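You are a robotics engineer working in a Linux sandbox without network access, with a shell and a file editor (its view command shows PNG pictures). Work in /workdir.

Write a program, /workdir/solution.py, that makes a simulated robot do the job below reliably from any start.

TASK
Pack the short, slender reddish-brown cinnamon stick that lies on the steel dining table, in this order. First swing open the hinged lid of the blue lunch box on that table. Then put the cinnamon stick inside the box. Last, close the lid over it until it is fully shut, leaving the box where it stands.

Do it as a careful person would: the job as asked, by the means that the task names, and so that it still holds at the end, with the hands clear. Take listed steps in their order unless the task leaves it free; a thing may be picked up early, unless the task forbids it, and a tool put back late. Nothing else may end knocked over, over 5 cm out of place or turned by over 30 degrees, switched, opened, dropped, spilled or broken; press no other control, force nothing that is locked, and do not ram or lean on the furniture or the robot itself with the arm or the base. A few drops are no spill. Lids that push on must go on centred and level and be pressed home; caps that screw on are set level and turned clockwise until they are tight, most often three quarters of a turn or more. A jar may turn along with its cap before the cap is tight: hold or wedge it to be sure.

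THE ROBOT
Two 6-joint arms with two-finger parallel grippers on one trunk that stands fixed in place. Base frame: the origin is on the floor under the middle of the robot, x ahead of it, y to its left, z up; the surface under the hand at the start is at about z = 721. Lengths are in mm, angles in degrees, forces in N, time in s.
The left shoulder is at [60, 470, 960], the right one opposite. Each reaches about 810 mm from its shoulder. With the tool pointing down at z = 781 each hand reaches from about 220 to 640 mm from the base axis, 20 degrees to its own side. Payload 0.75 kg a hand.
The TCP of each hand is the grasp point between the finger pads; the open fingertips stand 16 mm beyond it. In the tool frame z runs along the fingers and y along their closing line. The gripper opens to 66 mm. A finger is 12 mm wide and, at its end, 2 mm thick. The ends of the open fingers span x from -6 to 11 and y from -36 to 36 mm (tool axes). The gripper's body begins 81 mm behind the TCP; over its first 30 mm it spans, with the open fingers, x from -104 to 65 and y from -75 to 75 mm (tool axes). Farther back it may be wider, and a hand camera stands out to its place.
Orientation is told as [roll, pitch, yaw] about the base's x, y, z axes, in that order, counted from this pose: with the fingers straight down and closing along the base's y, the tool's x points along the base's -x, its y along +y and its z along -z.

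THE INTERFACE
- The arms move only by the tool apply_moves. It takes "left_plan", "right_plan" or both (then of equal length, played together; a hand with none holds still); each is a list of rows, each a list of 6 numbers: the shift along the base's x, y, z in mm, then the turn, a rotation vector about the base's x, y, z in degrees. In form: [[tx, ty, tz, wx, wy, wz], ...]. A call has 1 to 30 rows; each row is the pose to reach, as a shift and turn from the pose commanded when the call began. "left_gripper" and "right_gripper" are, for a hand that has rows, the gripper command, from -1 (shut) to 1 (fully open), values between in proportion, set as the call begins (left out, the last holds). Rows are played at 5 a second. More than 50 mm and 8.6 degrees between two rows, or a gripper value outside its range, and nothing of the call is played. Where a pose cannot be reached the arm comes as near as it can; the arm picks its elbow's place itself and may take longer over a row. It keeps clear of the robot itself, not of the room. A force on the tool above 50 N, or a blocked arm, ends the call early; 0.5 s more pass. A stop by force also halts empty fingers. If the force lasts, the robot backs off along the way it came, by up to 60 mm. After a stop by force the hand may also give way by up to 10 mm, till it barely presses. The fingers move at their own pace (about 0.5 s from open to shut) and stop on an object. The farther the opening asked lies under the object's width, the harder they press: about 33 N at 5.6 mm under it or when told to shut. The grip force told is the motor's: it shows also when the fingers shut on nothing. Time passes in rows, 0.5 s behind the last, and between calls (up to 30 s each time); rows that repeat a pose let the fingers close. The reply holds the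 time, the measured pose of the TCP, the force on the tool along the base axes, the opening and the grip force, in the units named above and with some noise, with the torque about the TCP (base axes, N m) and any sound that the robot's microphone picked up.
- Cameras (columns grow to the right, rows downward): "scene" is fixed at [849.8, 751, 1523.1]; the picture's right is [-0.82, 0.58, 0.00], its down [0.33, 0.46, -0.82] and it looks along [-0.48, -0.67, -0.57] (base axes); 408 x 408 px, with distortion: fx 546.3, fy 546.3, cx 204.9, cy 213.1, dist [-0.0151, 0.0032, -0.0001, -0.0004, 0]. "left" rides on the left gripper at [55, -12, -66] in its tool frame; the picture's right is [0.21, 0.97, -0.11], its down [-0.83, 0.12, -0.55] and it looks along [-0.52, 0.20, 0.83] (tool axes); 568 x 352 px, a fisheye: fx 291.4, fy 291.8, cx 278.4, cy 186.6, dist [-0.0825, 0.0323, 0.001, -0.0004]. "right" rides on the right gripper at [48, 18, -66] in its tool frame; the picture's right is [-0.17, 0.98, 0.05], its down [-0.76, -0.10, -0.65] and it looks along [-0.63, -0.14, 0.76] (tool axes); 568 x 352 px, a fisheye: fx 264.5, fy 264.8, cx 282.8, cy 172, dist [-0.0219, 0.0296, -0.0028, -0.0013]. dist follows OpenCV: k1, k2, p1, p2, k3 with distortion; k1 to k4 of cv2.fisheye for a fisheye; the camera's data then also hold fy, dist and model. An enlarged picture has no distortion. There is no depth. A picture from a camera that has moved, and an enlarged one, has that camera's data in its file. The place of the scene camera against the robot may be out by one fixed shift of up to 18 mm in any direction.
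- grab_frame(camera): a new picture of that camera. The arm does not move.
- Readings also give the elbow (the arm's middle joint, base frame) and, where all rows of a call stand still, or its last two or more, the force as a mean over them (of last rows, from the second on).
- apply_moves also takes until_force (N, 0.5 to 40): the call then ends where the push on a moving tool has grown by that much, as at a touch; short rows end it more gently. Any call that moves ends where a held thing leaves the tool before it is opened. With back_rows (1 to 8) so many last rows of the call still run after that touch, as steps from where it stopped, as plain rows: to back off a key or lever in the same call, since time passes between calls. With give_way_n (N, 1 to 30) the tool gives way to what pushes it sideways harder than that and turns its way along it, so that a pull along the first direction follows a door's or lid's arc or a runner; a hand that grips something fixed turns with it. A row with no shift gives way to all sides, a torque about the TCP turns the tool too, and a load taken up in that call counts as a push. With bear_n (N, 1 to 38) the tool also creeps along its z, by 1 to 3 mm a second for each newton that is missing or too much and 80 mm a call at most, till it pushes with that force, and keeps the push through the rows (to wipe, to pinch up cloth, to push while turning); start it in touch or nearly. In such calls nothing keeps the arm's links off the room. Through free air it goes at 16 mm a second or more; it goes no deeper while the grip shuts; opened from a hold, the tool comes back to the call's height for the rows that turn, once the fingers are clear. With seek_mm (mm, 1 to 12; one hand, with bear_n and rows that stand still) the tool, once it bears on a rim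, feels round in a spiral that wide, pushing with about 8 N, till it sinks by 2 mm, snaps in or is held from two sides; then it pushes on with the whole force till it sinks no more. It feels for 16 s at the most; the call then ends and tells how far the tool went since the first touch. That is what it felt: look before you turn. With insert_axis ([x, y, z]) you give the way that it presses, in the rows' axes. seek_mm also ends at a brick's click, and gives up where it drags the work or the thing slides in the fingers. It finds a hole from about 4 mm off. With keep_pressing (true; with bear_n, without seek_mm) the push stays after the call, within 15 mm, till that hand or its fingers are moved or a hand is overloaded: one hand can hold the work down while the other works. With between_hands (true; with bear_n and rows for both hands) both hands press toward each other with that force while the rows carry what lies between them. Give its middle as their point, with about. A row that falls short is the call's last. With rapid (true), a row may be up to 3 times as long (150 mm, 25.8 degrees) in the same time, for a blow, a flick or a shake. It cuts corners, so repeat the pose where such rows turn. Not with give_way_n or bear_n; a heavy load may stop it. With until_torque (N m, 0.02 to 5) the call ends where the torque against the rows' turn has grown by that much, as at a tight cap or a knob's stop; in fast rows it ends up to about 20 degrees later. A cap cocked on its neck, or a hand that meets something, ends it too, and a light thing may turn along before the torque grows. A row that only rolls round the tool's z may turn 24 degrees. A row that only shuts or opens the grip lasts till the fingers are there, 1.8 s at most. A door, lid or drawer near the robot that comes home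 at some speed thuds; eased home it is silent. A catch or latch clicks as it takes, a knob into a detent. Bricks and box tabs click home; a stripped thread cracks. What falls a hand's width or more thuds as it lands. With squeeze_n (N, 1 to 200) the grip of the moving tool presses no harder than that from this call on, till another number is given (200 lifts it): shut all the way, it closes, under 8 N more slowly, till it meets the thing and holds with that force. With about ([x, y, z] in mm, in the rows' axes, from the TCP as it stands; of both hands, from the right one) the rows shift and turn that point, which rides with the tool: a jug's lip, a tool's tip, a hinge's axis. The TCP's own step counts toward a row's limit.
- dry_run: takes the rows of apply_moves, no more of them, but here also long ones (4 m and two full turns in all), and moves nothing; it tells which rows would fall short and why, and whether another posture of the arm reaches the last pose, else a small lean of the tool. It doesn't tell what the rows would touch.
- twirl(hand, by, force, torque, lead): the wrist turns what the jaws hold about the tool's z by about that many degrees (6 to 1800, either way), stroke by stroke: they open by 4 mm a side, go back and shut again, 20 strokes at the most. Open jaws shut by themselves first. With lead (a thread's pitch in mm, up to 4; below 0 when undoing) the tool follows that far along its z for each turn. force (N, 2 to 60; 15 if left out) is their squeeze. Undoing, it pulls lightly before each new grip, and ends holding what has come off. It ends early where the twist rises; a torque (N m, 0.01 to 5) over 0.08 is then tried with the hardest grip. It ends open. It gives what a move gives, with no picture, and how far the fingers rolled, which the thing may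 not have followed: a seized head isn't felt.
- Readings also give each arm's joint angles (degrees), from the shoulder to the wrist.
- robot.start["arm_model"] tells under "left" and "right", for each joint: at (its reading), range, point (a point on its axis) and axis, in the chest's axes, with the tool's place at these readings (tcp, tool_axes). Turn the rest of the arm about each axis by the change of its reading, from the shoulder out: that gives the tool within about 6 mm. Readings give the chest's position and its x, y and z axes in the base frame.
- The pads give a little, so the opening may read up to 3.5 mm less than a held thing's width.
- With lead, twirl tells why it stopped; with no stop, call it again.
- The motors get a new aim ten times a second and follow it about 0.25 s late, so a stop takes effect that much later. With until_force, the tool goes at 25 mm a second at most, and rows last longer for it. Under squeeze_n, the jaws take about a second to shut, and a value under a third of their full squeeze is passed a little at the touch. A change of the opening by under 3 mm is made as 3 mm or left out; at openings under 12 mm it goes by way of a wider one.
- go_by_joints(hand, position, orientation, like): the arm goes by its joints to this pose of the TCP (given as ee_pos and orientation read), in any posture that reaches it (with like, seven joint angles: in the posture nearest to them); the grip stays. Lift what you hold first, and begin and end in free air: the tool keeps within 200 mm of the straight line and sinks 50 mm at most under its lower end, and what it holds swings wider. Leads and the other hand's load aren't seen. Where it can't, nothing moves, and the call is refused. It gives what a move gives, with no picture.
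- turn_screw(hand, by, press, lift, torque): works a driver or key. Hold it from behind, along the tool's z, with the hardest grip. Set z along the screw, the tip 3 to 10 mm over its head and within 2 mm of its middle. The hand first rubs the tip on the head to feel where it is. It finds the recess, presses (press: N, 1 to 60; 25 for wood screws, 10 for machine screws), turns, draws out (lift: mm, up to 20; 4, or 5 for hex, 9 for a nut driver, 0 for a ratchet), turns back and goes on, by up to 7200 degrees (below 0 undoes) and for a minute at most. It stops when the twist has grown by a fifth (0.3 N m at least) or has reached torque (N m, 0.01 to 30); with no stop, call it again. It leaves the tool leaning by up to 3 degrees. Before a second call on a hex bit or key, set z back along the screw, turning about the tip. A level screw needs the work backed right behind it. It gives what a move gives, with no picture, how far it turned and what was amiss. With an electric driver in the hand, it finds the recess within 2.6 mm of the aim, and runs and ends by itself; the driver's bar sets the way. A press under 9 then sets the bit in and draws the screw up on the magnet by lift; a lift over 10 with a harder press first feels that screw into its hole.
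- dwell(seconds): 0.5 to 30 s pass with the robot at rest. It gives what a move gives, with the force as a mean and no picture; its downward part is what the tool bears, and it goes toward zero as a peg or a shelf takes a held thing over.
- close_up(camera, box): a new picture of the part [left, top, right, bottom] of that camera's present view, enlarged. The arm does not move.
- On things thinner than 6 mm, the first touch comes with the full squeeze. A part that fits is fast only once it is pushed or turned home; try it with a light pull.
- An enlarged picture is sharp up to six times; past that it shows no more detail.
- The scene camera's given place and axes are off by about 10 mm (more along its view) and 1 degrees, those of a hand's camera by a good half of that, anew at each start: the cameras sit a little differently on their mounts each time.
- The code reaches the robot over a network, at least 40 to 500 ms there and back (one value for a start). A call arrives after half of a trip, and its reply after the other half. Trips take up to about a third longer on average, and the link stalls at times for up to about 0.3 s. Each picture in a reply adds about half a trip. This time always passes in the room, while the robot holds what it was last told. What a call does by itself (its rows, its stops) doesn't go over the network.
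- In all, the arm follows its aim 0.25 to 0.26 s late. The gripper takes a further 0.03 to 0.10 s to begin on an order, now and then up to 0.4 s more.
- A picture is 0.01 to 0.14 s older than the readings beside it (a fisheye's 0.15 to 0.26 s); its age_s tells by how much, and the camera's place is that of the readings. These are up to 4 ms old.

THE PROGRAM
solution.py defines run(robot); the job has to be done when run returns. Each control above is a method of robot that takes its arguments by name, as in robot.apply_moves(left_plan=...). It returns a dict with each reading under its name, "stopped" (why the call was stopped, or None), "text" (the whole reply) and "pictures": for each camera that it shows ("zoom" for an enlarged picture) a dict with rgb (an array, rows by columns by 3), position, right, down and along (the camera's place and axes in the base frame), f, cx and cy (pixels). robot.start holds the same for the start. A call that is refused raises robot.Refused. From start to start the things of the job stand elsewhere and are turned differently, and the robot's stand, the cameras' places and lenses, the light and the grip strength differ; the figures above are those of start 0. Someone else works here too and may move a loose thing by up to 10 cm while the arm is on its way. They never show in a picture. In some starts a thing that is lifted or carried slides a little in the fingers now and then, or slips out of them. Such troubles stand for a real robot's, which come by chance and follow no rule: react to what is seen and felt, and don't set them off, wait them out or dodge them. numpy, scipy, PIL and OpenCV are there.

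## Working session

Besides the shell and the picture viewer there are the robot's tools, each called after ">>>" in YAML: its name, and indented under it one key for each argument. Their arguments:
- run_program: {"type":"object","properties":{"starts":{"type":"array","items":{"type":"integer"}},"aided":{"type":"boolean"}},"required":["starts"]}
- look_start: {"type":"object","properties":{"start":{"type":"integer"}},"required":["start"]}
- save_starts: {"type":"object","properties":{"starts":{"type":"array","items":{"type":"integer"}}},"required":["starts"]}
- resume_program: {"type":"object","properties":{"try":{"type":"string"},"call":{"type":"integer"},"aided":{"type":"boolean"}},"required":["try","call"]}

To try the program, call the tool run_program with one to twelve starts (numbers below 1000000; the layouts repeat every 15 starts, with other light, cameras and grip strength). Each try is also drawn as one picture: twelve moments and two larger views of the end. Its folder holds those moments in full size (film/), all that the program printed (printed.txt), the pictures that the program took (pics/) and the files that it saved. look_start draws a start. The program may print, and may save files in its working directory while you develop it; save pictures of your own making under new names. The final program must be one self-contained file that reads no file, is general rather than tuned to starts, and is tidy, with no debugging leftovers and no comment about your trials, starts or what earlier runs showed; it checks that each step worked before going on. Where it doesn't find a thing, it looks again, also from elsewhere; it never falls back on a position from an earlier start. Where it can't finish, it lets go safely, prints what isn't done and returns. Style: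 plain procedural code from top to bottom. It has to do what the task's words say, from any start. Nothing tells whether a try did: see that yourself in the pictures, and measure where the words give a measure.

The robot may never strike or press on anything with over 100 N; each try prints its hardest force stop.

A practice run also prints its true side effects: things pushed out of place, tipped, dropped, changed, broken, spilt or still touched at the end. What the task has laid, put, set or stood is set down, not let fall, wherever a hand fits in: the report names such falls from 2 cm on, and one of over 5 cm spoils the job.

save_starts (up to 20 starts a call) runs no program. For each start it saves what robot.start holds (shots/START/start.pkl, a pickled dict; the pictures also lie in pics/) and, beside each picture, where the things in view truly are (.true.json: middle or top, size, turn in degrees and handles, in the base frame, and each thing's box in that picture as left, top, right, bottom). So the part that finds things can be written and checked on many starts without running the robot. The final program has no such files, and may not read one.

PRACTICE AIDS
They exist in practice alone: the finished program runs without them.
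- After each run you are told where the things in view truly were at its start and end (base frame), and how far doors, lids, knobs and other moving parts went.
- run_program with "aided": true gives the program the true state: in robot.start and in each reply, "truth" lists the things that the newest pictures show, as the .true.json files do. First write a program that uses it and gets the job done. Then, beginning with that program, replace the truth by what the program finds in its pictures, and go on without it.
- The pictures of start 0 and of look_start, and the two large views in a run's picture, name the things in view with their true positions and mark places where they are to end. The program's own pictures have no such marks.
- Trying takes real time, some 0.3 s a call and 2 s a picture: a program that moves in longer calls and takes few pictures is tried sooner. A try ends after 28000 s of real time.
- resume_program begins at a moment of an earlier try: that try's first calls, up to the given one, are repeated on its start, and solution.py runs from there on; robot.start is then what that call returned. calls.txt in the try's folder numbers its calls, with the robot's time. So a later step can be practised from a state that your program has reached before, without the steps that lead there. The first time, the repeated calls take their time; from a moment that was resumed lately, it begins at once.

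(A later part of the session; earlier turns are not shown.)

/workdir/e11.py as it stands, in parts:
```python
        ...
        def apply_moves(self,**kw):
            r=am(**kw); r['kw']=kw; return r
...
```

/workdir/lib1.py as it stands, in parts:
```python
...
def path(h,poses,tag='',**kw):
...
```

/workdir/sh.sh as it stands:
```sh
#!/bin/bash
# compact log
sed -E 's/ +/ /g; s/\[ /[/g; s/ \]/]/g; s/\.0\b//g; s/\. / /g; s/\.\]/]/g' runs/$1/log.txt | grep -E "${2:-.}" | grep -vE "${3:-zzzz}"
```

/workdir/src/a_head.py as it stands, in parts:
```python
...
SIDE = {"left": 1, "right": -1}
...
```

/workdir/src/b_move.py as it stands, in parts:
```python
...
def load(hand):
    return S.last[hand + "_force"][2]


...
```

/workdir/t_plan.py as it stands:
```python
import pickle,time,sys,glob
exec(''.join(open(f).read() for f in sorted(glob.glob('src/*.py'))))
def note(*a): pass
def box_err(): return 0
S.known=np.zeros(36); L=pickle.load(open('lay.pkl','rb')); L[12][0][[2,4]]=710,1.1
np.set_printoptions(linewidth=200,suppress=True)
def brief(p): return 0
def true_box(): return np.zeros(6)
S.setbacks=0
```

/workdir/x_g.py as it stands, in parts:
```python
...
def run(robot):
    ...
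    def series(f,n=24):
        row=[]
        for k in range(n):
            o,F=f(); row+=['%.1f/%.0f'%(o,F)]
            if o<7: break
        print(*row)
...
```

```bash
cd /workdir && ./sh.sh 092_start318 | awk '/PLAN the stick/{p=1} p{print} /look_inside|^LID/{p=0}' | sed -E 's/ q \[[^]]*\]//; s/ d5 [^ ]*//; s/ T \[[^]]*\] 0//' | head -70 | cut -c1-170; cat t_g.py
```

```text
PLAN the stick {'cost': 23, 'hand': 'right', 'take': (0, 0, 0), 'start': [40, 22, 106, -0, 53, 137], 'lay': (array([-50 , -12 , 19.6]), 270, -24, 0)}
#126 take_stick/travel r [422 -187 919] e [-0.1 -2.1 -1.8] F [13 4 -5] 66 [361, -259, 732]
#127 take_stick/travel r [392 -196 916] e [1 1.9 11] F [0 0 5] 66 [361, -259, 732]
#128 take_stick/travel r [369 -212 829] e [-1.6 -1.6 -6.7] F [0 0 3] 66 [361, -259, 732]
stick [-3.2 2.8 3.7]
#130 take_stick/glide r [360 -237 791] e [-0.5 -1.7 0.4] F [2 2 6] 66 [361, -259, 732]
stick [-2.8 2.2 3.7]
#132 take_stick/grip r [360 -237 791] e [0.5 -0.7 -0.6] F [2 2 6] 36.1 [361, -259, 732]
#133 settle/glide r [356 -259 764] e [-1.6 1.3 0.8] F [1 2 5] 36.1 [361, -259, 732]
#134 settle/glide r [359 -260 763] e [1.1 -0.2 -0.2] F [-11 -7 3] 36.1 [361, -259, 732]
#135 nudge/bear_down r [359 -260 763] e [0.5 -0.1 1.7] F [-4 -4 6] 36.1 [361, -259, 732]
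#136 nudge/bear_down r [359 -259 762] e [1.4 1.6 2.3] F [-3 -1 5] 36.1 [361, -259, 732]
#137 nudge/bear_down r [360 -259 760] e [2.7 1.8 2.8] F [-1 -1 4] 36.1 [361, -259, 732]
#138 nudge/bear_down r [357 -259 757] e [1.3 2 1.4] F [-8 -6 5] 36.1 [361, -259, 732]
#139 nudge/bear_down r [357 -261 755] e [0.9 1.1 1.5] F [-5 -4 6] 36.1 [361, -259, 732]
#140 nudge/bear_down r [356 -261 752] e [-0.2 0.5 1] F [-8 -5 6] 36.1 [361, -259, 732]
#141 nudge/bear_down r [358 -261 750] e [0.4 0.2 0.8] F [-6 -5 6] 36.1 [361, -259, 732]
#142 nudge/bear_down r [358 -259 748] e [0.2 1.5 0.7] F [-5 -3 6] 36.1 [361, -259, 732]
#143 nudge/bear_down r [359 -261 746] e [1.1 0.2 0.8] F [-5 -4 6] 36.1 [361, -259, 732]
#144 nudge/bear_down r [359 -259 746] e [2.2 1.9 2.1] F [-3 -2 5] 36.1 [361, -259, 732]
#145 nudge/bear_down r [359 -259 745] e [2.8 2.6 3.9] F [-9 -6 11] 36.1 [361, -259, 732]
#146 nudge/bear_down r [359 -259 745] e [3.7 3.1 5.7] F [-10 -8 14] 35.6 [361, -259, 732]
#147 nudge/bear_down r [359 -259 745] e [3.1 3 1.8] F [0 3 -2] 36.3 1.7 [361, -259, 732]
#148 pinch/grip r [359 -260 745] e [0.1 -1 0] F [4 5 -1] 24.4 [361, -259, 732]
#149 pinch/grip r [359 -260 745] e [0.2 -0.3 -0] F [8 6 -1] 14.5 [361, -259, 732]
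#150 pinch/grip r [359 -260 745] e [0 -0.1 0] F [5 3 0] 6 6.3 [362, -259, 732]
#151 take_stick/glide r [356 -263 768] e [-3.5 -2.1 -2.1] F [6 4 -10] 6 6.6 [358, -261, 755]
check scene True 0.86 [-1.6 1.3 3.7 -0.3 -1.2 0.4] False
#153 carry/glide r [360 -260 817] e [3.4 1.5 0.4] F [0 0 -11] 6 5.9 [363, -260, 804]
#154 lay_stick/carry r [528 -66 809] e [-1.8 -0 -7.5] F [-18 -14 3] 6 6.1 [531, -63, 796]
#155 settle/glide r [529 -68 774] e [-0.1 -1.5 -0.7] F [2 3 5] 6 6.3 [532, -64, 761]
#156 nudge/bear_down r [530 -68 770] e [0.5 -0.3 -1.6] F [4 4 4] 6 6.3 [533, -64, 757]
#157 nudge/bear_down r [529 -68 769] e [0.5 -0.7 -0.5] F [-5 -4 5] 6 6.1 [533, -65, 756]
#158 nudge/bear_down r [529 -69 767] e [0.2 -1.2 -0.8] F [-17 -12 4] 6 6.1 [532, -65, 754]
#159 nudge/bear_down r [531 -66 767] e [2.4 0.6 1.1] F [0 0 3] 6 6.1 [535, -63, 754]
#160 nudge/bear_down r [528 -68 763] e [0.1 0 -0.5] F [5 4 3] 6 6.3 [531, -64, 750]
#161 nudge/bear_down r [530 -69 762] e [1.1 -1.2 0.5] F [-16 -13 5] 6 6.6 [533, -65, 749]
#162 nudge/bear_down r [530 -66 762] e [2.1 0.7 2.7] F [-5 -4 5] 6 6.2 [534, -63, 749]
#163 nudge/bear_down r [530 -68 759] e [2.5 -0.1 1.4] F [-6 -3 4] 6 6.3 [533, -64, 746]
#164 nudge/bear_down r [530 -68 759] e [3.2 -0.2 3.3] F [-14 -11 7] 6 6.4 [533, -64, 746]
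#165 nudge/bear_down r [531 -68 758] e [4 -0.1 4.9] F [-15 -11 8] 6 6.3 [534, -64, 746]
#166 nudge/bear_down r [531 -68 758] e [4.8 0.1 6.6] F [-10 -8 9] 6 6.4 [534, -64, 745]
#167 nudge/bear_down r [530 -67 758] e [5.2 0.7 8.1] F [-14 -11 8] 6 6.1 [533, -63, 745]
#168 nudge/bear_down r [530 -67 757] e [5.9 1.3 9.8] F [-9 -7 9] 6 6.5 [533, -63, 745]
#169 nudge/bear_down r [530 -66 756] e [6.5 2.2 10.5] F [-14 -11 10] 6 6.4 [533, -63, 744]
#170 nudge/bear_down r [531 -66 756] e [7.3 2.9 12.2] F [-9 -7 8] 6 6.4 [534, -63, 743]
#171 nudge/bear_down r [528 -69 750] e [5.6 1.4 8.6] F [-10 -6 7] 6 5.5 [531, -65, 738]
#172 nudge/bear_down r [529 -68 750] e [6 1.7 10.4] F [0 0 9] 6 5.2 [532, -64, 738]
#173 nudge/bear_down r [530 -67 750] e [6.3 2 12.4] F [-6 -6 12] 6 5.6 [532, -64, 738]
#174 nudge/bear_down r [530 -67 750] e [6.6 2.5 14.2] F [-8 -6 14] 6 5.3 [533, -63, 738]
#175 nudge/bear_down r [530 -67 750] e [6.5 2.6 10.2] F [15 10 4] 6 5.6 [533, -63, 738]
#176 nudge/bear_down r [527 -70 750] e [3.9 0.1 7.3] F [20 13 -3] 6 5.6 [530, -66, 738]
#177 set_down/grip r [527 -69 750] e [-0.3 0.2 0.2] F [15 12 -3] 27.8 [536, -69, 733]
#178 set_down/glide r [526 -70 805] e [-0.9 -0.9 -4.9] F [4 2 -9] 28.1 [534, -70, 733]
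#179 set_down/grip r [526 -70 807] e [0.6 0.3 1.9] F [-1 -2 -8] 66 [534, -70, 733]
#180 gaze/travel r [561 -123 885] e [1.5 0.1 -2.5] F [19 10 -5] 66 [534, -70, 733]
check right True 0.72 [-6.2 5.2 3.9 -1.4 -1.4 0.3] [-0.5 -0.6 0.1 2.6 1.2 1.2]
#182 gaze/travel r [542 -161 901] e [-2.4 0.3 0] F [-1 1 -8] 66 
#183 gaze/travel r [525 -200 923] e [0.3 0.5 1.1] F [0 0 -9] 66 
#184 gaze/travel r [524 -205 928] e [2.1 1.9 2.8] F [10 4 -6] 66 
check right True 0.78 [-0.9 3.4 3.8 0.3 -1.4 1.7] [-0.5 -0.7 0 2.1 0.9 0.7]
LID 106.68 105
from t_plan import *
for run in sorted(glob.glob('runs/0*_*')):
    if int(run[5:8])<int(sys.argv[1]): continue
    try: Lg=pickle.load(open(run+'/log.pkl','rb'))
    except Exception: continue
    T=[]; cur=None
    for e in Lg:
        for t in e[2].get('truth',[]):
            if t['name']=='cinnamon quill' and 'size' in t: cur=t
        T.append(cur)
    for k,e in enumerate(Lg):
        n,kw,r=e[:3]
        for h in SIDE:
            if kw.get('squeeze_n',200)<50 and kw.get(h+'_gripper')==-1 and T[k] and 4<r[h+'_opening']<16 and k+1<len(Lg) and h+'_ee_pos' in Lg[k+1][2]:
                S.known=e[3]; 
                S.last=Lg[k-1][2] if h+'_ee_pos' in Lg[k-1][2] else r; p0,a0=pose(h); f0=S.last[h+'_force'][2]
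                S.last=Lg[k+1][2]; p,a=pose(h)
                zerr=S.known[2]-T[k-1]['foot_top_z'][0]
                loc=(np.array(T[k+1]['centre'])+Z*zerr-p)@a
                mv=(np.array(T[k]['centre'])-T[k-1]['centre'])@a0
                print(run[5:].replace('start',''),h[0],'s%g'%kw['squeeze_n'],'dent %.1f'%(T[k]['size'][1]*.217-r[h+'_opening']-r[h+'_finger_force']/15),'F %.0f'%r[h+'_finger_force'],'pushed %.0f'%mv[1],'dyaw %.0f'%(T[k]['yaw']-T[k-1]['yaw']),'x %.0f z %.1f'%(loc[0],loc[2]),'lift %.0f'%(T[k+1]['centre'][2]-T[k-1]['centre'][2]),'Fz %.0f'%f0)
```

```bash
cd /workdir && python3 t_g.py 77
```

```text
077_315 l s8 dent 0.9 F 8 pushed -8 dyaw 0 x 18 z 16.5 lift 10 Fz 2
077_315 l s8 dent 0.8 F 8 pushed 8 dyaw -2 x -2 z 20.4 lift 9 Fz 3
077_318 r s8 dent 1.2 F 6 pushed -2 dyaw -1 x 8 z 12.2 lift 16 Fz 3
077_318 r s8 dent 1.0 F 6 pushed 0 dyaw -1 x 12 z 11.8 lift 11 Fz 2
077_319 l s8 dent 0.4 F 9 pushed 9 dyaw 1 x -0 z 11.7 lift 15 Fz 2
077_319 l s8 dent 0.5 F 9 pushed 6 dyaw 0 x -11 z 11.6 lift 9 Fz 2
077_320 l s8 dent 5.3 F 8 pushed 11 dyaw 0 x -1 z 16.8 lift 8 Fz 2
077_323 r s8 dent 0.6 F 8 pushed 7 dyaw 0 x 8 z 13.7 lift 13 Fz 1
077_323 r s8 dent 0.7 F 6 pushed 5 dyaw -1 x 2 z 14.8 lift 20 Fz -2
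077_326 l s8 dent 0.3 F 10 pushed 3 dyaw 0 x -5 z 11.7 lift 14 Fz 2
077_326 r s8 dent 2.5 F 10 pushed -12 dyaw -1 x -1 z 27.1 lift 0 Fz 1
077_326 r s8 dent 2.3 F 12 pushed 12 dyaw -179 x 13 z 27.0 lift 0 Fz 2
077_326 l s8 dent 0.3 F 10 pushed 6 dyaw -179 x -2 z 12.1 lift 13 Fz 2
077_326 r s8 dent 0.3 F 10 pushed 8 dyaw 86 x 10 z 15.3 lift 12 Fz 3
082_320 l s4 dent 6.8 F 5 pushed -0 dyaw 0 x 3 z 13.0 lift 0 Fz 0
086_320 l s5 dent 1.9 F 4 pushed -2 dyaw 0 x 4 z 12.1 lift 18 Fz 0
086_320 l s5 dent 3.9 F 6 pushed -2 dyaw 0 x 4 z 12.4 lift 21 Fz -4
086_320 l s5 dent 6.4 F 6 pushed 0 dyaw 0 x 3 z 12.7 lift 12 Fz 2
087_151 r s5 dent 2.6 F 6 pushed -1 dyaw 0 x 14 z 11.8 lift 20 Fz -3
087_151 r s5 dent 1.3 F 4 pushed 0 dyaw -232 x 14 z 13.5 lift 14 Fz 1
087_315 l s5 dent 0.6 F 5 pushed 1 dyaw 0 x 14 z 15.6 lift 17 Fz -1
087_315 l s5 dent 2.4 F 6 pushed 1 dyaw 1 x 14 z 16.3 lift 26 Fz -6
087_321 l s5 dent 1.4 F 9 pushed 0 dyaw -1 x 3 z 13.2 lift 23 Fz -3
087_321 l s5 dent 1.7 F 11 pushed 1 dyaw 0 x 4 z 13.1 lift 21 Fz -6
087_322 l s5 dent 0.4 F 11 pushed 0 dyaw 0 x 6 z 11.0 lift 24 Fz -1
087_322 l s5 dent 0.4 F 12 pushed 1 dyaw 1 x 9 z 12.3 lift 18 Fz 1
087_324 r s5 dent 0.4 F 7 pushed 0 dyaw 0 x 10 z 13.0 lift 14 Fz 2
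087_324 r s5 dent 0.3 F 8 pushed 2 dyaw 0 x 10 z 12.6 lift 23 Fz -4
087_326 l s5 dent 0.2 F 7 pushed -0 dyaw -1 x 3 z 12.0 lift 22 Fz -0
087_326 r s5 dent -0.5 F 8 pushed -2 dyaw 1 x 8 z 16.3 lift 18 Fz -3
087_328 r s5 dent 0.1 F 4 pushed -1 dyaw 0 x 5 z 10.0 lift 23 Fz -4
087_328 r s5 dent 0.3 F 6 pushed -1 dyaw -1 x 2 z 10.8 lift 16 Fz 2
092_318 r s5 dent 5.1 F 6 pushed 1 dyaw 0 x 2 z 9.5 lift 23 Fz -1
092_321 l s5 dent 0.5 F 6 pushed -2 dyaw -1 x 4 z 11.8 lift 15 Fz -3
092_324 r s5 dent 0.5 F 13 pushed 2 dyaw 1 x -1 z 12.1 lift 29 Fz -3
092_325 r s5 dent 0.3 F 7 pushed -2 dyaw 0 x 5 z 15.6 lift 14 Fz -4
```

```bash
cd /workdir && ls runs | sed -n '/^05[6-9]/,$p' | tr '\n' ' '; ls runs/092_start318; for r in $(ls runs | grep -E '^0(5[6-9]|6|7[0-689]|8[0-6])'); do echo "== $r: $(tr '\n' ' ' < runs/$r/printed.txt | cut -c1-420)"; done
```

```text
056_start315 057_start315 058_start315 059_start315 060_start315 061_start315 062_start315 063_start315 064_start315 065_start315 066_start315 067_start315 068_start315 069_start315 070_start315 071_start179 072_start151 073_start9 074_start315 075_start315 076_start306 077_start315 077_start318 077_start319 077_start320 077_start323 077_start326 078_start320 079_start320 080_start320 081_start320 082_start320 083_start320 084_start320 085_start319 086_start320 087_start151 087_start179 087_start315 087_start321 087_start322 087_start324 087_start326 087_start328 088_start330 088_start331 089_start324 090_start324 091_start324 092_start318 092_start321 092_start324 092_start325 calls.txt
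film
film.png
log.pkl
log.txt
pics
printed.txt
solution.py
== 056_start315: 
== 057_start315: 
== 058_start315: 
== 059_start315: 0 {'squeeze_n': 5} 451.1 8.4 4.9 [] 
== 060_start315: 0 {'squeeze_n': 3} 451.1 6.5 19.7 [319.3, 4.0, 741.7] [[321.0, -2.0, 728.0]]  0 {} 453.6 6.5 20.2 [317.6, 8.6, 783.7] [[320.0, 3.0, 770.0]]  
== 061_start315: 0 {'squeeze_n': 1.5} 449.1 6.8 20.5 [319.1, 4.7, 741.5] [[321.0, -1.0, 728.0]]  0 {} 449.8 6.5 20.2 [319.3, 4.2, 741.6] [[321.0, -2.0, 728.0]]  0 {} 453.2 6.5 19.6 [319.2, 4.2, 741.6] [[321.0, -2.0, 728.0]]  0 {'squeeze_n': 3} 454.8 6.5 20.4 [319.2, 4.2, 741.6] [[321.0, -2.0, 728.0]]  0 {'squeeze_n': 5} 456.4 6.5 19.7 [319.2, 4.2, 741.6] [[321.0, -2.0, 728.0]]  0 {'squeeze_n': 7} 457.9 6.5 19.9 [319.2, 4.2, 741.6] [[
== 062_start315: 16 {} 447.4 16.0 0.0 [318.5, 4.7, 741.5] [[321.0, -2.0, 727.0]]  13 {} 448.8 12.9 0.0 [319.9, 5.2, 741.6] [[321.0, -1.0, 727.0]]  12 {} 450.2 12.9 0.1 [319.9, 5.2, 741.6] [[321.0, -1.0, 727.0]]  11 {} 451.6 11.0 1.4 [319.1, 5.1, 741.8] [[321.0, -1.0, 728.0]]  10 {} 453.2 9.5 0.1 [318.8, 4.2, 741.6] [[321.0, -3.0, 728.0]] stopped in row 3 (left hand): the held thing left the tool; the commanded pose is now the measure
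== 063_start315: 16 {} 447.4 16.0 0.0 [318.5, 4.7, 741.5] [[321.0, -2.0, 727.0]]  13 {} 448.8 12.9 0.0 [319.9, 5.2, 741.6] [[321.0, -1.0, 727.0]]  
== 064_start315: 15.5 {} 446.9 16.0 0.0 [318.5, 4.7, 741.5] [[321.0, -2.0, 727.0]]  12 {} 447.8 12.2 0.0 [319.9, 5.2, 741.6] [[322.0, -1.0, 727.0]]  14.5 {} 448.6 14.8 0.0 [319.3, 5.1, 741.7] [[322.0, -1.0, 727.0]]  11 {} 449.6 11.0 1.3 [318.8, 5.0, 741.5] [[321.0, -1.0, 728.0]]  13.8 {} 451.0 14.1 0.1 [319.7, 5.4, 741.8] [[321.0, -2.0, 728.0]]  10.3 {} 452.4 8.4 22.5 [319.2, 4.7, 741.7] [[321.0, -2.0, 728.0]]  13.1 {} 453.4 12.5 0.1
== 065_start315: 
== 066_start315: 16,1: 1.0s 16.0/0.0N | 9.3,1: 1.7s 9.9/0.1N STOP | None,5: 1.6s 9.9/0.1N | 
== 067_start315: 16,1: 1.0s 16.0/0.0N | 8,1: 0.9s 9.1/12.9N | None,5: 1.6s 9.1/13.1N | 
== 068_start315: 
== 069_start315: 11.0/7 10.6/9 11.0/5 10.3/10 9.9/11 10.3/7 9.9/10 9.9/10 10.3/6 9.9/11 9.9/10 9.5/12 9.1/13 9.1/9 8.4/15 8.0/16 8.0/12 8.7/6 8.4/9 8.7/6 7.6/18 6.8/19 
== 070_start315: 9.9/11 8.7/14 8.7/13 9.1/10 8.7/13 8.7/11 8.0/16 8.4/10 8.0/15 7.2/18 6.1/21 
== 071_start179: (10.1, 6.2) 8.8/10 8.8/8 8.0/12 8.4/6 7.3/14 6.6/16 
== 072_start151: (11.0, 7.2) 11.0/8 10.0/10 9.6/11 9.2/12 9.0/12 8.0/16 7.2/17 7.6/10 7.0/18 7.6/6 7.6/7 7.0/14 7.2/10 6.2/20 
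== 073_start9: (9.1, 9.7) 8.8/10 9.0/8 8.3/12 8.5/10 7.8/13 8.3/7 7.0/15 7.4/9 7.0/13 6.6/16 
== 074_start315: 9.8 9.3 9.5 9.7 9.1 9.4 9.1 9.7 9.9 9.1 9.5 9.4 10.6/9 9.9/0 9.5/0 9.1/0 8.4/0 8.7/0 9.1/0 10.3/0 10.3/0 8.7/0 9.1/0 8.4/0 
== 075_start315: 9.8 9.3 9.5 9.7 9.1 9.4 9.1 9.7 9.9 9.1 9.5 9.4 9.4 9.3 9.5 9.3 11.0/7 8.7/0 9.9/0 13.7/0 13.7/0 8.4/0 7.6/0 8.7/0 9.5/0 9.5/0 14.1/0 11.4/0 12.2/1 10.3/0 14.1/0 8.4/0 
== 076_start306: (10.4, 8.0) 10.7/5 10.0/13 10.0/14 10.0/14 10.0/14 10.0/15 10.4/10 10.2/13 10.5/8 10.4/11 10.0/14 10.4/7 10.5/6 10.0/14 10.5/7 10.0/14 10.2/14 10.2/12 10.2/12 10.4/12 
== 078_start320: 19 200 406.0s 19.1/0.1 | 0 8 407.6s 8.6/5.6 | None None 408.5s 8.6/5.9 | None None 410.1s 8.6/5.9 | None None 412.7s 8.6/5.9 | 
== 079_start320: 18 200 406.0s 18.0/0.1 | 14.5 None 407.2s 15.1/0.1 | 0 8 408.2s 8.6/11.7 | None None 409.9s 7.2/7.2 | 18 200 411.3s 18.4/0.0 | 14.5 None 412.5s 14.4/0.1 | 0 5 413.8s 5.8/31.0 | None None 415.4s 5.4/6.6 | 16 200 417.2s 16.2/0.1 | 0 5 419.6s 5.8/3.2 | 16 200 421.4s 15.5/0.0 | 0 8 423.6s 5.0/8.6 | 
== 080_start320:  s 1 0: 0.9s 56.9/0.1 | 1.7s 45.0/0.1 | 2.5s 32.0/0.1 | 3.3s 18.7/0.1 |  s 3 0: 0.9s 56.9/0.0 | 1.7s 41.8/0.0 | 2.6s 29.5/0.1 | 3.4s 17.6/0.1 |  s 5 0: 1.4s 48.6/0.1 | 2.2s 36.7/0.0 | 3.0s 24.5/0.0 | 3.9s 12.6/0.0 |  s 7 0: 1.4s 48.6/0.1 | 2.5s 33.5/0.0 | 3.3s 21.6/0.1 | 4.3s 2.5/0.0 |  s 8 0: 1.5s 47.5/0.1 | 2.5s 32.8/0.1 | 3.4s 20.9/0.0 | 4.3s 0.0/0.1 |  s 10 0: 0.8s 56.9/0.0 | 1.6s 42.8/0.0 | 2.5s 29.9/0.0 | 3.4s 
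== 081_start320: 10 11.2/3.1 | 10 11.2/3.6 |  Setback(reply["stopped"]) <run_path>.Setback: stopped in row 4 (left hand): the held thing left the tool; the commanded pose is now the measured one  
== 082_start320: 13.0 14.4/0.1 | 12.5 11.5/0.1 | 12.0 11.5/0.1 | 11.5 11.5/0.1 | 11.0 11.5/0.1 | 10.5 10.4/0.0 | 10.0 10.4/0.0 | 9.5 10.4/0.1 | 9.0 10.4/0.1 | 8.5 13.3/0.3 | 8.0 10.1/0.1 | 7.5 10.1/0.0 |  13.0 14.0/0.1 | 12.5 14.0/0.1 | 12.0 11.9/0.1 | 11.5 13.7/0.0 | 11.0 10.8/0.1 | 10.5 10.8/0.1 | 10.0 10.4/0.1 | 9.5 10.8/0.1 | 9.0 14.0/0.0 | 8.5 7.9/0.1 | 8.0 8.3/0.0 | 7.5 6.5/0.3 |  13.0 14.4/1.9 | 12.5 12.2/3.0 | 12.0 12.2/1.9 |
== 083_start320: 18 18.7/1.8 | 12.5 13.3/1.3 | 18 17.6/0.1 | 11 11.5/3.3 | 18 18.4/0.1 | 9.7 10.4/3.6 | 18 18.4/0.1 | 0 10.1/4.1 | 
== 084_start320: stopped in row 2 (left hand): the held thing left the tool; the commanded pose is now the measured one the fingers missed the stick stopped in row 3 (left hand): the held thing left the tool; the commanded pose is now the measured one g(S.stick[1]-S.stick[0]),0,0),90))                                             ^^^^^^^^^^^^ AttributeError: 'NoneType' object has no attribute 'mean'  
== 085_start319:  s 5: 13.0>10.3/22 10.7/6 | 13.7>10.7/5 10.7/5 | 14.7>10.0/12 10.0/12 | 15.1>10.0/11 10.0/11 | 16.1>10.3/7 10.3/7 | 19.3>10.7/6 10.7/6 |  s 4: 12.6>10.7/5 10.7/5 | 13.7>10.7/4 10.7/4 | 14.7>10.0/12 10.0/12 | 15.1>10.0/11 10.0/11 | 16.1>10.3/5 10.3/5 | 19.3>10.3/5 10.3/6 |  s 3: 13.3>9.8/13 9.8/14 | 13.7>10.7/3 10.7/3 | 14.5>9.8/12 9.8/12 | 14.8>9.8/12 9.8/12 | 15.8>9.4/4 10.2/5 | 19.2>10.0/6 10.0/5 |  s 2: 13.0>9.2/2
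== 086_start320: up 10.4/4.2 | down 10.4/3.9 | up 8.3/6.2 | down 8.3/5.9 | up 5.8/6.7 | down 5.8/5.8 | 
```

```bash
cd /workdir && for r in 069_start315 074_start315 075_start315 076_start306 081_start320 082_start320 083_start320 084_start320; do echo "== $r"; awk '/^def experiment/{p=1} /development harness/{p=0} p' runs/$r/solution.py | grep -v 'pickle.loads\|begin(robot)\|come_to_rest(h, S.lead\|def show\|^$\|def experiment' | cut -c1-260; done; cat runs/085_start319/printed.txt runs/082_start320/printed.txt runs/080_start320/printed.txt; sed -n '/^def pinch(/,/^def take_stick/p' runs/084_start320/solution.py
```

```text
== 069_start315
== 074_start315
== 075_start315
== 076_start306
== 081_start320
    h='left'; place=pinching(S.stick.mean(0), heading(S.stick[1]-S.stick[0]),0,0); settle(h,*raised(place,18)); touch_down(h,place[0]); ease_off(h,3)
    for a in (10,10,9.5,9.5,9,9,8.5): grip(h,a,8); show(a); grip(h,28,200)
    grip(h,9,8); show(9); glide(h,*raised(pose(h),60)); show('up'); glide(h,*raised(pose(h),-42)); set_down(h)
== 082_start320
    h='left'; place=pinching(S.stick.mean(0), heading(S.stick[1]-S.stick[0]),0,0); settle(h,*raised(place,18)); touch_down(h,place[0]); ease_off(h,3)
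    def g(h,a,sq=8,n=8):
        try: play({h: [joints(h)] * n}, opening=a, squeeze_n=sq)
        except Setback: print('STOP',end=' ')
    g('right',20,200)
    for a in np.arange(13,7.4,-.5): g('right',a); show(a,'right')
    print()
    for a in np.arange(13,7.4,-.5): g('right',17,200,2); g('right',a); show(a,'right')
    print()
    g(h,17,n=10)
    for a in np.arange(13,9.9,-.5): g(h,a); show(a)
    print()
    for a in np.arange(13,9.9,-.5): g(h,17,200,2); g(h,a); show(a)
    print()
    g(h,17,200,2); g(h,11); show(11); g(h,0,4); show('shut4'); g(h,None,4); show('')
== 083_start320
    h='left'; place=pinching(S.stick.mean(0), heading(S.stick[1]-S.stick[0]),0,0); settle(h,*raised(place,18)); touch_down(h,place[0]); ease_off(h,3)
    ims=[]
    def g(a,sq=8,n=8):
        try: play({h: [joints(h)] * n}, opening=a, squeeze_n=sq)
        except Setback: print('STOP',end=' ')
        show(a); v=zoom_view(take_view(h), pose(h)[0]+pose(h)[1]@[8,0,10], 28)
        im=cv2.resize(v['rgb'],(330,330)); cv2.putText(im,'%.1f/%.1f'%(S.last[h+'_opening'],S.last[h+'_finger_force']),(5,20),0,.7,(255,255,0),2); ims.append(im)
    g(18,200); g(12.5,200); g(18,200); g(11,200); g(18,200); g(9.7,200); g(18,200); g(0,5,14)
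    cv2.imwrite('grip.png',np.vstack([np.hstack(ims[:4]),np.hstack(ims[4:])])[...,::-1])
== 084_start320
    h='left'; plan=SimpleNamespace(hand=h,take=(0,0,0))
    for k in range(5):
        plan.start=inverse(h,*sighting(pinching(S.stick.mean(0), heading(S.stick[1]-S.stick[0]),0,0),90))
        try: take_stick(plan); show('up'); glide(h,*raised(pose(h),60)); glide(h,*raised(pose(h),-55)); show('down'); set_down(h)
        except Setback as e: print(e); let_go()

s 5: 13.0>10.3/22 10.7/6 | 13.7>10.7/5 10.7/5 | 14.7>10.0/12 10.0/12 | 15.1>10.0/11 10.0/11 | 16.1>10.3/7 10.3/7 | 19.3>10.7/6 10.7/6 | 
s 4: 12.6>10.7/5 10.7/5 | 13.7>10.7/4 10.7/4 | 14.7>10.0/12 10.0/12 | 15.1>10.0/11 10.0/11 | 16.1>10.3/5 10.3/5 | 19.3>10.3/5 10.3/6 | 
s 3: 13.3>9.8/13 9.8/14 | 13.7>10.7/3 10.7/3 | 14.5>9.8/12 9.8/12 | 14.8>9.8/12 9.8/12 | 15.8>9.4/4 10.2/5 | 19.2>10.0/6 10.0/5 | 
s 2: 13.0>9.2/23 10.0/5 | 14.1>10.5/2 10.5/1 | 14.5>9.4/13 9.4/13 | 15.4>9.9/5 9.9/5 | 15.9>9.0/25 10.0/4 | 19.1>8.8/24 9.9/4 | 13.0 14.4/0.1 | 12.5 11.5/0.1 | 12.0 11.5/0.1 | 11.5 11.5/0.1 | 11.0 11.5/0.1 | 10.5 10.4/0.0 | 10.0 10.4/0.0 | 9.5 10.4/0.1 | 9.0 10.4/0.1 | 8.5 13.3/0.3 | 8.0 10.1/0.1 | 7.5 10.1/0.0 | 
13.0 14.0/0.1 | 12.5 14.0/0.1 | 12.0 11.9/0.1 | 11.5 13.7/0.0 | 11.0 10.8/0.1 | 10.5 10.8/0.1 | 10.0 10.4/0.1 | 9.5 10.8/0.1 | 9.0 14.0/0.0 | 8.5 7.9/0.1 | 8.0 8.3/0.0 | 7.5 6.5/0.3 | 
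13.0 14.4/1.9 | 12.5 12.2/3.0 | 12.0 12.2/1.9 | 11.5 12.2/2.2 | 11.0 12.2/0.4 | 10.5 11.2/0.1 | 10.0 9.7/0.0 | 
13.0 12.6/0.0 | 12.5 12.2/0.0 | 12.0 11.2/0.1 | 11.5 16.6/0.0 | 11.0 10.8/0.0 | 10.5 10.8/0.1 | 10.0 10.8/0.1 | 
11 10.8/0.0 | shut4 5.4/5.3 |  5.4/5.2 | 
s 1 0: 0.9s 56.9/0.1 | 1.7s 45.0/0.1 | 2.5s 32.0/0.1 | 3.3s 18.7/0.1 | 
s 3 0: 0.9s 56.9/0.0 | 1.7s 41.8/0.0 | 2.6s 29.5/0.1 | 3.4s 17.6/0.1 | 
s 5 0: 1.4s 48.6/0.1 | 2.2s 36.7/0.0 | 3.0s 24.5/0.0 | 3.9s 12.6/0.0 | 
s 7 0: 1.4s 48.6/0.1 | 2.5s 33.5/0.0 | 3.3s 21.6/0.1 | 4.3s 2.5/0.0 | 
s 8 0: 1.5s 47.5/0.1 | 2.5s 32.8/0.1 | 3.4s 20.9/0.0 | 4.3s 0.0/0.1 | 
s 10 0: 0.8s 56.9/0.0 | 1.6s 42.8/0.0 | 2.5s 29.9/0.0 | 3.4s 18.0/0.1 | 
s 14 0: 1.6s 40.3/0.0 | 2.5s 22.0/0.0 | 3.3s 3.2/0.0 | 4.1s 0.0/23.9 | 
s 5 9: 0.8s 55.8/0.1 | 1.8s 40.7/0.0 | 2.9s 25.6/0.1 | 3.7s 13.7/0.1 | 
s 8 9: 0.9s 54.7/0.1 | 1.7s 42.5/0.2 | 2.7s 27.7/0.0 | 3.7s 12.6/0.1 | 
s 200 9: 1.4s 8.3/0.0 | 2.2s 8.3/0.2 | 3.0s 8.3/0.0 | 3.9s 8.3/0.1 | def pinch(hand):
    """Shut the fingers a little farther each time, until they just hold the stick. A steady squeeze may crush it."""
    ease_off(hand, 3)
    grip(hand, 18)
    for force in (0, -3, -6):
        if finger_force(hand) > 1:
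            ease_off(hand, force)
    drag = finger_force(hand)
    for opening in np.arange(11.3, 6, -.6):
        grip(hand, opening)
        if finger_force(hand) > drag + 2.5:
            break
        grip(hand, 18)


def take_stick(plan):
```

```bash
cd /workdir && cat > t_gr.py <<'EOF'
import pickle,sys
for run in sys.argv[1:]:
    L=pickle.load(open('runs/%s/log.pkl'%run,'rb')); out=[]
    for n,kw,r,*_ in L:
        for h in ('left','right'):
            if h+'_gripper' in kw and 'squeeze_n' in kw:
                out.append('%.1f%s>%.1f/%.1f%s'%((kw[h+'_gripper']+1)*33,'' if kw['squeeze_n']==200 else 's%g'%kw['squeeze_n'],r[h+'_opening'],r[h+'_finger_force'],' STOP' if r['stopped'] else ''))
    print(run,' '.join(out))
EOF
python3 t_gr.py 084_start320 069_start315 076_start306 074_start315 | cut -c1-1500
cat > /tmp/t_w.py <<'EOF'
import sys; sys.path.insert(0,'/workdir')
from t_plan import *
seen=set()
for run in sorted(glob.glob('runs/0*_*')):
    if int(run[5:8])<40: continue
    try: Lg=pickle.load(open(run+'/log.pkl','rb'))
    except Exception: continue
    T=next((t for e in Lg for t in e[2].get('truth',[]) if t['name']=='cinnamon quill' and 'size' in t),None)
    for k,e in enumerate(Lg):
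        n,kw,r=e[:3]
        hs=[h for h in SIDE if kw.get('squeeze_n',200)<50 and kw.get(h+'_gripper')==-1 and 4<r[h+'_opening']<16]
        if hs and len(e)>4 and len(Lg)>100:
            h=hs[0]; st=pickle.loads(e[4]['stick'])
            if st is None: break
            ln=np.linalg.norm(st[1]-st[0]); w=r[h+'_opening']+r[h+'_finger_force']/15
            print(run[5:].replace('start',''),h[0],'L %.1f'%ln,'T',T and T['size'][:2],'%.1f/%.0f'%(r[h+'_opening'],r[h+'_finger_force']),'w-L/4.75 %.1f'%(w-ln/4.75)); break
EOF
python3 /tmp/t_w.py
```

```text
084_start320 
043_11 l L 55.3 T [12.0, 56.0] 10.8/12 w-L/4.75 -0.0
044_1 r L 57.1 T [13.0, 58.0] 11.5/7 w-L/4.75 -0.0
044_10 r L 61.8 T [12.0, 56.0] 10.8/6 w-L/4.75 -1.8
044_12 r L 58.3 T [13.0, 58.0] 12.0/3 w-L/4.75 -0.1
044_5 l L 58.4 T [13.0, 58.0] 9.9/6 w-L/4.75 -2.0
045_10 r L 60.5 T [12.0, 56.0] 10.8/6 w-L/4.75 -1.6
045_14 r L 52.2 T [11.0, 52.0] 10.0/12 w-L/4.75 -0.2
045_4 l L 56.7 T [12.0, 55.0] 10.8/10 w-L/4.75 -0.4
045_5 l L 56.9 T [13.0, 58.0] 11.6/6 w-L/4.75 0.0
045_6 l L 50.1 T [11.0, 51.0] 9.7/4 w-L/4.75 -0.6
045_9 r L 55.0 T [12.0, 54.0] 8.6/6 w-L/4.75 -2.6
046_103 r L 60.5 T [13.0, 58.0] 11.9/6 w-L/4.75 -0.4
046_109 l L 58.0 T [12.0, 55.0] 9.6/4 w-L/4.75 -2.3
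046_111 l L 50.5 T [11.0, 51.0] 10.2/12 w-L/4.75 0.4
046_112 l L 56.6 T [12.0, 55.0] 9.0/5 w-L/4.75 -2.6
046_115 r L 65.8 T [12.0, 56.0] 11.0/7 w-L/4.75 -2.4
046_117 r L 59.4 T [13.0, 58.0] 11.3/7 w-L/4.75 -0.8
046_119 r L 50.5 T [11.0, 52.0] 10.1/12 w-L/4.75 0.2
048_151 r L 57.4 T [13.0, 58.0] 9.0/6 w-L/4.75 -2.7
048_153 r L 53.6 T [12.0, 53.0] 10.6/11 w-L/4.75 0.1
048_154 l L 55.3 T [12.0, 55.0] 11.0/10 w-L/4.75 0.0
048_156 l L 50.3 T [11.0, 51.0] 10.6/5 w-L/4.75 0.4
048_157 l L 55.3 T [12.0, 55.0] 10.7/12 w-L/4.75 -0.2
048_158 r L 59.5 T [13.0, 59.0] 12.2/4 w-L/4.75 -0.1
048_159 r L 54.5 T [12.0, 54.0] 10.6/12 w-L/4.75 -0.1
048_160 r L 60.8 T [12.0, 56.0] 10.5/6 w-L/4.75 -1.9
048_161 l L 56.1 T [12.0, 56.0] 11.3/7 w-L/4.75 -0.0
048_162 r L 59.5 T [13.0, 58.0] 12.3/4 w-L/4.75 0.0
048_163 r L 59.2 T [13.0, 58.0] 11.9/7 w-L/4.75 -0.1
048_164 r L 51.0 T [11.0, 52.0] 10.6/5 w-L/4.75 0.2
049_156 l L 50.3 T [11.0, 51.0] 10.6/5 w-L/4.75 0.3
049_157 l L 56.3 T [12.0, 55.0] 10.7/12 w-L/4.75 -0.4
049_159 r L 55.2 T [12.0, 54.0] 10.6/11 w-L/4.75 -0.3
049_161 l L 54.4 T [12.0, 56.0] 11.3/7 w-L/4.75 0.3
049_163 r L 60.1 T [13.0, 58.0] 12.2/4 w-L/4.75 -0.2
049_164 r L 53.7 T [11.0, 52.0] 10.3/10 w-L/4.75 -0.4
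051_154 l L 55.4 T [12.0, 55.0] 11.7/3 w-L/4.75 0.2
051_156 l L 50.8 T [11.0, 51.0] 10.1/9 w-L/4.75 -0.0
051_157 l L 55.4 T [12.0, 55.0] 10.7/11 w-L/4.75 -0.2
051_160 r L 62.4 T [12.0, 56.0] 10.5/6 w-L/4.75 -2.3
051_162 r L 59.3 T [13.0, 58.0] 12.3/4 w-L/4.75 0.1
051_163 r L 59.7 T [13.0, 58.0] 12.2/5 w-L/4.75 -0.1
051_164 r L 51.1 T [11.0, 52.0] 10.6/6 w-L/4.75 0.3
052_109 l L 56.3 T [12.0, 55.0] 9.6/4 w-L/4.75 -2.0
052_169 l L 56.9 T [12.0, 55.0] 9.5/7 w-L/4.75 -2.0
052_171 l L 50.7 T [11.0, 51.0] 9.9/12 w-L/4.75 0.0
052_172 l L 54.7 T [12.0, 55.0] 11.2/8 w-L/4.75 0.2
052_173 r L 58.2 T [13.0, 59.0] 12.5/5 w-L/4.75 0.6
052_174 r L 54.9 T [12.0, 54.0] 10.8/11 w-L/4.75 -0.0
052_178 r L 59.7 T [13.0, 58.0] 12.0/6 w-L/4.75 -0.2
052_179 r L 51.8 T [11.0, 52.0] 8.0/6 w-L/4.75 -2.5
053_300 l L 56.2 T None 11.6/8 w-L/4.75 0.3
053_301 r L 58.3 T None 12.0/6 w-L/4.75 0.1
053_302 l L 49.1 T None 10.3/10 w-L/4.75 0.6
053_303 r L 53.8 T None 10.5/11 w-L/4.75 -0.1
053_304 l L 55.6 T None 11.0/10 w-L/4.75 0.0
053_305 l L 60.2 T None 10.4/4 w-L/4.75 -2.0
053_306 l L 48.7 T None 10.2/13 w-L/4.75 0.8
053_307 l L 54.7 T None 10.9/11 w-L/4.75 0.1
054_308 r L 59.5 T None 12.1/7 w-L/4.75 0.0
054_309 r L 54.8 T None 10.9/8 w-L/4.75 -0.1
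054_310 r L 65.1 T None 11.0/11 w-L/4.75 -2.0
054_311 l L 56.4 T None 11.6/6 w-L/4.75 0.2
054_312 r L 59.9 T None 11.3/6 w-L/4.75 -0.9
054_313 r L 59.5 T None 11.9/3 w-L/4.75 -0.4
054_314 r L 52.0 T None 8.9/4 w-L/4.75 -1.8
055_315 l L 60.8 T [12.0, 57.0] 9.9/4 w-L/4.75 -2.6
055_317 l L 50.8 T [11.0, 52.0] 10.3/5 w-L/4.75 -0.1
055_320 l L 60.4 T [13.0, 58.0] 9.0/5 w-L/4.75 -3.4
055_325 r L 61.1 T [12.0, 56.0] 11.2/6 w-L/4.75 -1.3
055_326 l L 57.3 T [12.0, 56.0] 11.2/12 w-L/4.75 -0.1
055_327 r L 59.0 T [13.0, 58.0] 12.0/3 w-L/4.75 -0.2
077_315 l L 60.9 T [12.0, 57.0] 11.0/8 w-L/4.75 -1.3
077_318 r L 54.4 T [12.0, 53.0] 9.9/6 w-L/4.75 -1.2
077_319 l L 55.7 T [12.0, 55.0] 10.9/9 w-L/4.75 -0.2
077_320 l L 60.3 T [13.0, 58.0] 6.8/8 w-L/4.75 -5.4
077_323 r L 61.3 T [13.0, 59.0] 11.7/8 w-L/4.75 -0.7
077_326 l L 56.0 T [12.0, 56.0] 11.2/10 w-L/4.75 0.1
086_320 l L 60.5 T [13.0, 58.0] 10.4/4 w-L/4.75 -2.1
087_151 r L 58.7 T [13.0, 58.0] 9.6/6 w-L/4.75 -2.4
087_315 l L 60.6 T [12.0, 57.0] 11.4/5 w-L/4.75 -1.0
087_321 l L 48.3 T [11.0, 51.0] 9.0/9 w-L/4.75 -0.5
087_322 l L 54.6 T [12.0, 55.0] 10.8/11 w-L/4.75 0.0
087_324 r L 55.8 T [12.0, 54.0] 10.9/7 w-L/4.75 -0.4
087_326 l L 58.1 T [12.0, 56.0] 11.5/7 w-L/4.75 -0.3
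087_328 r L 59.8 T [13.0, 58.0] 12.2/4 w-L/4.75 -0.1
092_318 r L 50.8 T [12.0, 53.0] 6.0/6 w-L/4.75 -4.3
092_321 l L 53.4 T [11.0, 51.0] 10.1/6 w-L/4.75 -0.7
092_324 r L 55.5 T [12.0, 54.0] 10.4/13 w-L/4.75 -0.4
092_325 r L 62.1 T [12.0, 56.0] 11.4/7 w-L/4.75 -1.2Traceback (most recent call last):
  File "/workdir/t_gr.py", line 3, in <module>
    L=pickle.load(open('runs/%s/log.pkl'%run,'rb')); out=[]
                  ~~~~^^^^^^^^^^^^^^^^^^^^^^^^^^^^
FileNotFoundError: [Errno 2] No such file or directory: 'runs/069_start315/log.pkl'
```

```bash
cd /workdir && sed -i "s/ and 'squeeze_n' in kw:/:/; s/kw\['squeeze_n'\]==200/kw.get('squeeze_n',200)==200/" t_gr.py && python3 t_gr.py 084_start320 | sed -E 's/ 18.0>[0-9./]*( 1|$)/ ^\1/g'| cut -c1-2000; for r in 074_start315 076_start306 069_start315; do echo == $r; tail -22 runs/$r/solution.py | cut -c1-200; done
```

```text
084_start320 66.0>65.9/0.1 36.0>36.0/0.0 ^ 11.3>11.9/2.5 ^ 10.7>10.4/0.0 STOP 66.0>65.9/0.1 36.0>36.0/0.2 ^ 11.3>11.5/0.1 ^ 10.7>10.4/0.1 ^ 10.1>10.4/0.0 18.0>18.4/0.0 9.5>8.6/0.0 18.0>17.6/0.0 8.9>9.7/0.0 18.0>17.6/0.2 8.3>9.4/0.0 18.0>18.4/0.1 7.7>8.6/0.0 18.0>17.6/0.0 7.1>7.2/0.7 18.0>18.4/0.0 6.5>6.8/1.7 18.0>17.6/0.0 66.0>65.9/0.1 36.0>36.0/0.0 ^ 11.3>10.8/0.1 ^ 10.7>10.8/0.0 ^ 10.1>10.1/0.1 18.0>18.0/0.1 9.5>10.1/0.1 18.0>18.0/0.0 8.9>8.3/0.1 18.0>18.4/0.1 8.3>8.3/0.0 18.0>18.4/0.2 7.7>6.8/0.2 18.0>18.0/0.1 7.1>7.9/0.1 18.0>17.6/0.1 6.5>6.5/2.8 STOP 28.0>26.6/0.0 66.0>65.5/0.1
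== 074_start315
import random
def run(robot):
    random.seed(1); H='left'
    def g(op, n, mv=0, **kw):
        if op is not None: kw[H+'_gripper']=op/33-1
        r = robot.apply_moves(**{H+'_plan':[[mv,0,0,0,0,0]]*(mv!=0)+[[0]*6]*n}, **kw)
        return r[H+'_opening'], r[H+'_finger_force']
    def series(f,n=24):
        row=[]
        for k in range(n):
            o,F=f(); row+=['%.1f/%.0f'%(o,F)]
            if o<7: break
        print(*row)
    def plain(sq,asked=0):
        def f():
            g(random.uniform(20,30),3,squeeze_n=200); return g(asked,8,squeeze_n=sq)
        return f
    def pos(asked,sq=200,lo=16,hi=18):
        def f():
            g(random.uniform(lo,hi),3,squeeze_n=200); a=asked+random.uniform(-.4,.4); print('%.1f'%a,end=' '); return g(a,3,mv=.6,squeeze_n=sq)
        return f
    series(pos(9.5),12)
== 076_start306
import random
def run(robot):
    random.seed(1); H='left'
    def g(op, n, mv=0, **kw):
        if op is not None: kw[H+'_gripper']=op/33-1
        r = robot.apply_moves(**{H+'_plan':[[mv,0,0,0,0,0]]*(mv!=0)+[[0]*6]*n}, **kw)
        return r[H+'_opening'], r[H+'_finger_force']
    def series(f,n=24):
        row=[]
        for k in range(n):
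            o,F=f(); row+=['%.1f/%.0f'%(o,F)]
            if o<7: break
        print(*row)
    def plain(sq,asked=0):
        def f():
            g(random.uniform(20,30),3,squeeze_n=200); return g(asked,8,squeeze_n=sq)
        return f
    def pos(asked,sq=200,lo=16,hi=18):
        def f():
            g(random.uniform(lo,hi),3,squeeze_n=200); a=asked+random.uniform(-.4,.4); print('%.1f'%a,end=' '); return g(a,3,mv=.6,squeeze_n=sq)
        return f
    print(g(0,14,squeeze_n=8)); series(plain(8),20)
== 069_start315
import random
def run(robot):
    random.seed(1); H='left'
    def g(op, n, mv=0, **kw):
        if op is not None: kw[H+'_gripper']=op/33-1
        r = robot.apply_moves(**{H+'_plan':[[mv,0,0,0,0,0]]*(mv!=0)+[[0]*6]*n}, **kw)
        return r[H+'_opening'], r[H+'_finger_force']
    def series(f,n=24):
        row=[]
        for k in range(n):
            o,F=f(); row+=['%.1f/%.0f'%(o,F)]
            if o<7: break
        print(*row)
    def plain(sq,asked=0):
        def f():
            g(random.uniform(20,30),3,squeeze_n=200); return g(asked,8,squeeze_n=sq)
        return f
    series(plain(8))
```

```bash
cd /workdir && cat > x_grip_head.py <<'EOF'
import random
def run(robot):
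    random.seed(1)
    def g(H, op, n=4, sq=200, say=True):
        kw={H+'_plan':[[0]*6]*n,'squeeze_n':sq}
        if op is not None: kw[H+'_gripper']=op/33-1
        r = robot.apply_moves(**kw)
        if say: print('%s%s>%.1f/%.1f%s'%(op, '' if sq==200 else 's%g'%sq, r[H+'_opening'], r[H+'_finger_force'],' STOP' if r['stopped'] else ''),end=' ')
        return r[H+'_opening'], r[H+'_finger_force']
    def mv(H,dz):
        r=robot.apply_moves(**{H+'_plan':[[0,0,dz*k/8,0,0,0] for k in range(1,9)]})
        print('dz',dz,'%.1f/%.1f'%(r[H+'_opening'], r[H+'_finger_force']),r['stopped'] or '',[(t['centre'],t.get('size')) for t in r.get('truth',[]) if 'quill' in t['name']][:1],end=' ')
EOF
cat x_grip_head.py - > solution.py <<'EOF'
    for frm in (18,13,30):
        for k in range(8): g('left',frm,say=False); g('left',9.5)
        print()
    for k in range(8): g('left',30,say=False); g('left',15)
    print()
    for k in range(8): g('left',15,say=False); g('left',9.5,8,5)
    print()
    H='right'; g(H,17); g(H,13.5); g(H,9); g(H,None,12); mv(H,30); g(H,None,20)
EOF
```

```text
(no output)
```

>>> resume_program:
  try: "092_start318"
  call: 148
  aided: true

```text
start 318: the program ran to its end; ended at 472 s after 86 calls; force stops 0; side effects: cinnamon quill is still touched; picture: runs/093_start318/film.png
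truly, at the start (base frame, mm): lunch box lid middle [576.0, -82.0, 789.0], turned to -0.0 degrees (shut 0.0, open 105.0); cinnamon quill middle [361.0, -259.0, 732.0], turned -6.0 degrees; chopstick middle [416.0, 85.0, 729.0], turned -22.0 degrees; chopstick middle [458.0, 101.0, 729.0], turned -16.0 degrees; used rice bowl middle [453.0, 210.0, 753.0], turned -39.0 degrees; lunch box middle [577.0, -80.0, 746.0], turned -27.0 degrees; table drawer middle [415.0, 40.0, 629.0], slid to 0.0 (shut 0.0, open 255.0)
truly, at the end (base frame, mm): lunch box lid middle [627.0, 24.0, 828.0], turned to 105.0 degrees (shut 0.0, open 105.0); cinnamon quill middle [358.0, -261.0, 753.0], turned -6.0 degrees; lunch box top [585.0, -71.0, 730.0], turned -24.0 degrees; lunch box middle [585.0, -71.0, 746.0], turned -24.0 degrees; table drawer middle [415.0, 40.0, 629.0], slid to 0.0 (shut 0.0, open 255.0); chopstick middle [416.0, 85.0, 729.0], turned -22.0 degrees; used rice bowl middle [453.0, 210.0, 753.0], turned -39.0 degrees; chopstick middle [458.0, 101.0, 729.0], turned -16.0 degrees
truly, parts that move: lunch box lid turns from 0 (shut) to 105 (open) degrees: -0 at the start, -0 to 105 on the way, 105 at the end; table drawer slides from 0 (shut) to 255 (open) mm: 0 at the start, 0 to 0 on the way, 0 at the end
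9.5>9.9/0.1 9.5>9.7/0.0 9.5>9.2/0.0 9.5>10.1/0.1 9.5>10.1/0.0 9.5>10.1/0.1 9.5>10.1/0.1 9.5>10.1/0.1 
9.5>10.1/0.0 9.5>10.1/0.0 9.5>10.1/0.1 9.5>10.1/0.1 9.5>10.1/0.1 9.5>10.1/0.2 9.5>10.1/0.0 9.5>10.1/0.0 
9.5>10.1/0.0 9.5>10.1/0.0 9.5>10.1/0.0 9.5>10.1/0.0 9.5>10.1/0.1 9.5>10.1/0.0 9.5>10.1/0.0 9.5>10.1/0.0 
15>15.2/0.0 15>15.2/0.1 15>15.2/0.1 15>15.2/0.1 15>15.2/0.0 15>15.2/0.1 15>15.2/0.1 15>15.2/0.1 
9.5s5>8.3/0.1 9.5s5>8.7/0.1 9.5s5>13.8/0.0 9.5s5>8.5/0.0 9.5s5>9.0/0.0 9.5s5>9.7/0.1 9.5s5>8.5/0.2 9.5s5>10.6/0.0 
17>17.7/0.3 13.5>13.8/0.1 9>9.2/2.9 STOP None>9.0/3.0 dz 30 9.0/2.9  [([358.0, -261.0, 753.0], [12.0, 53.0, 12.0])] None>9.0/2.5
```

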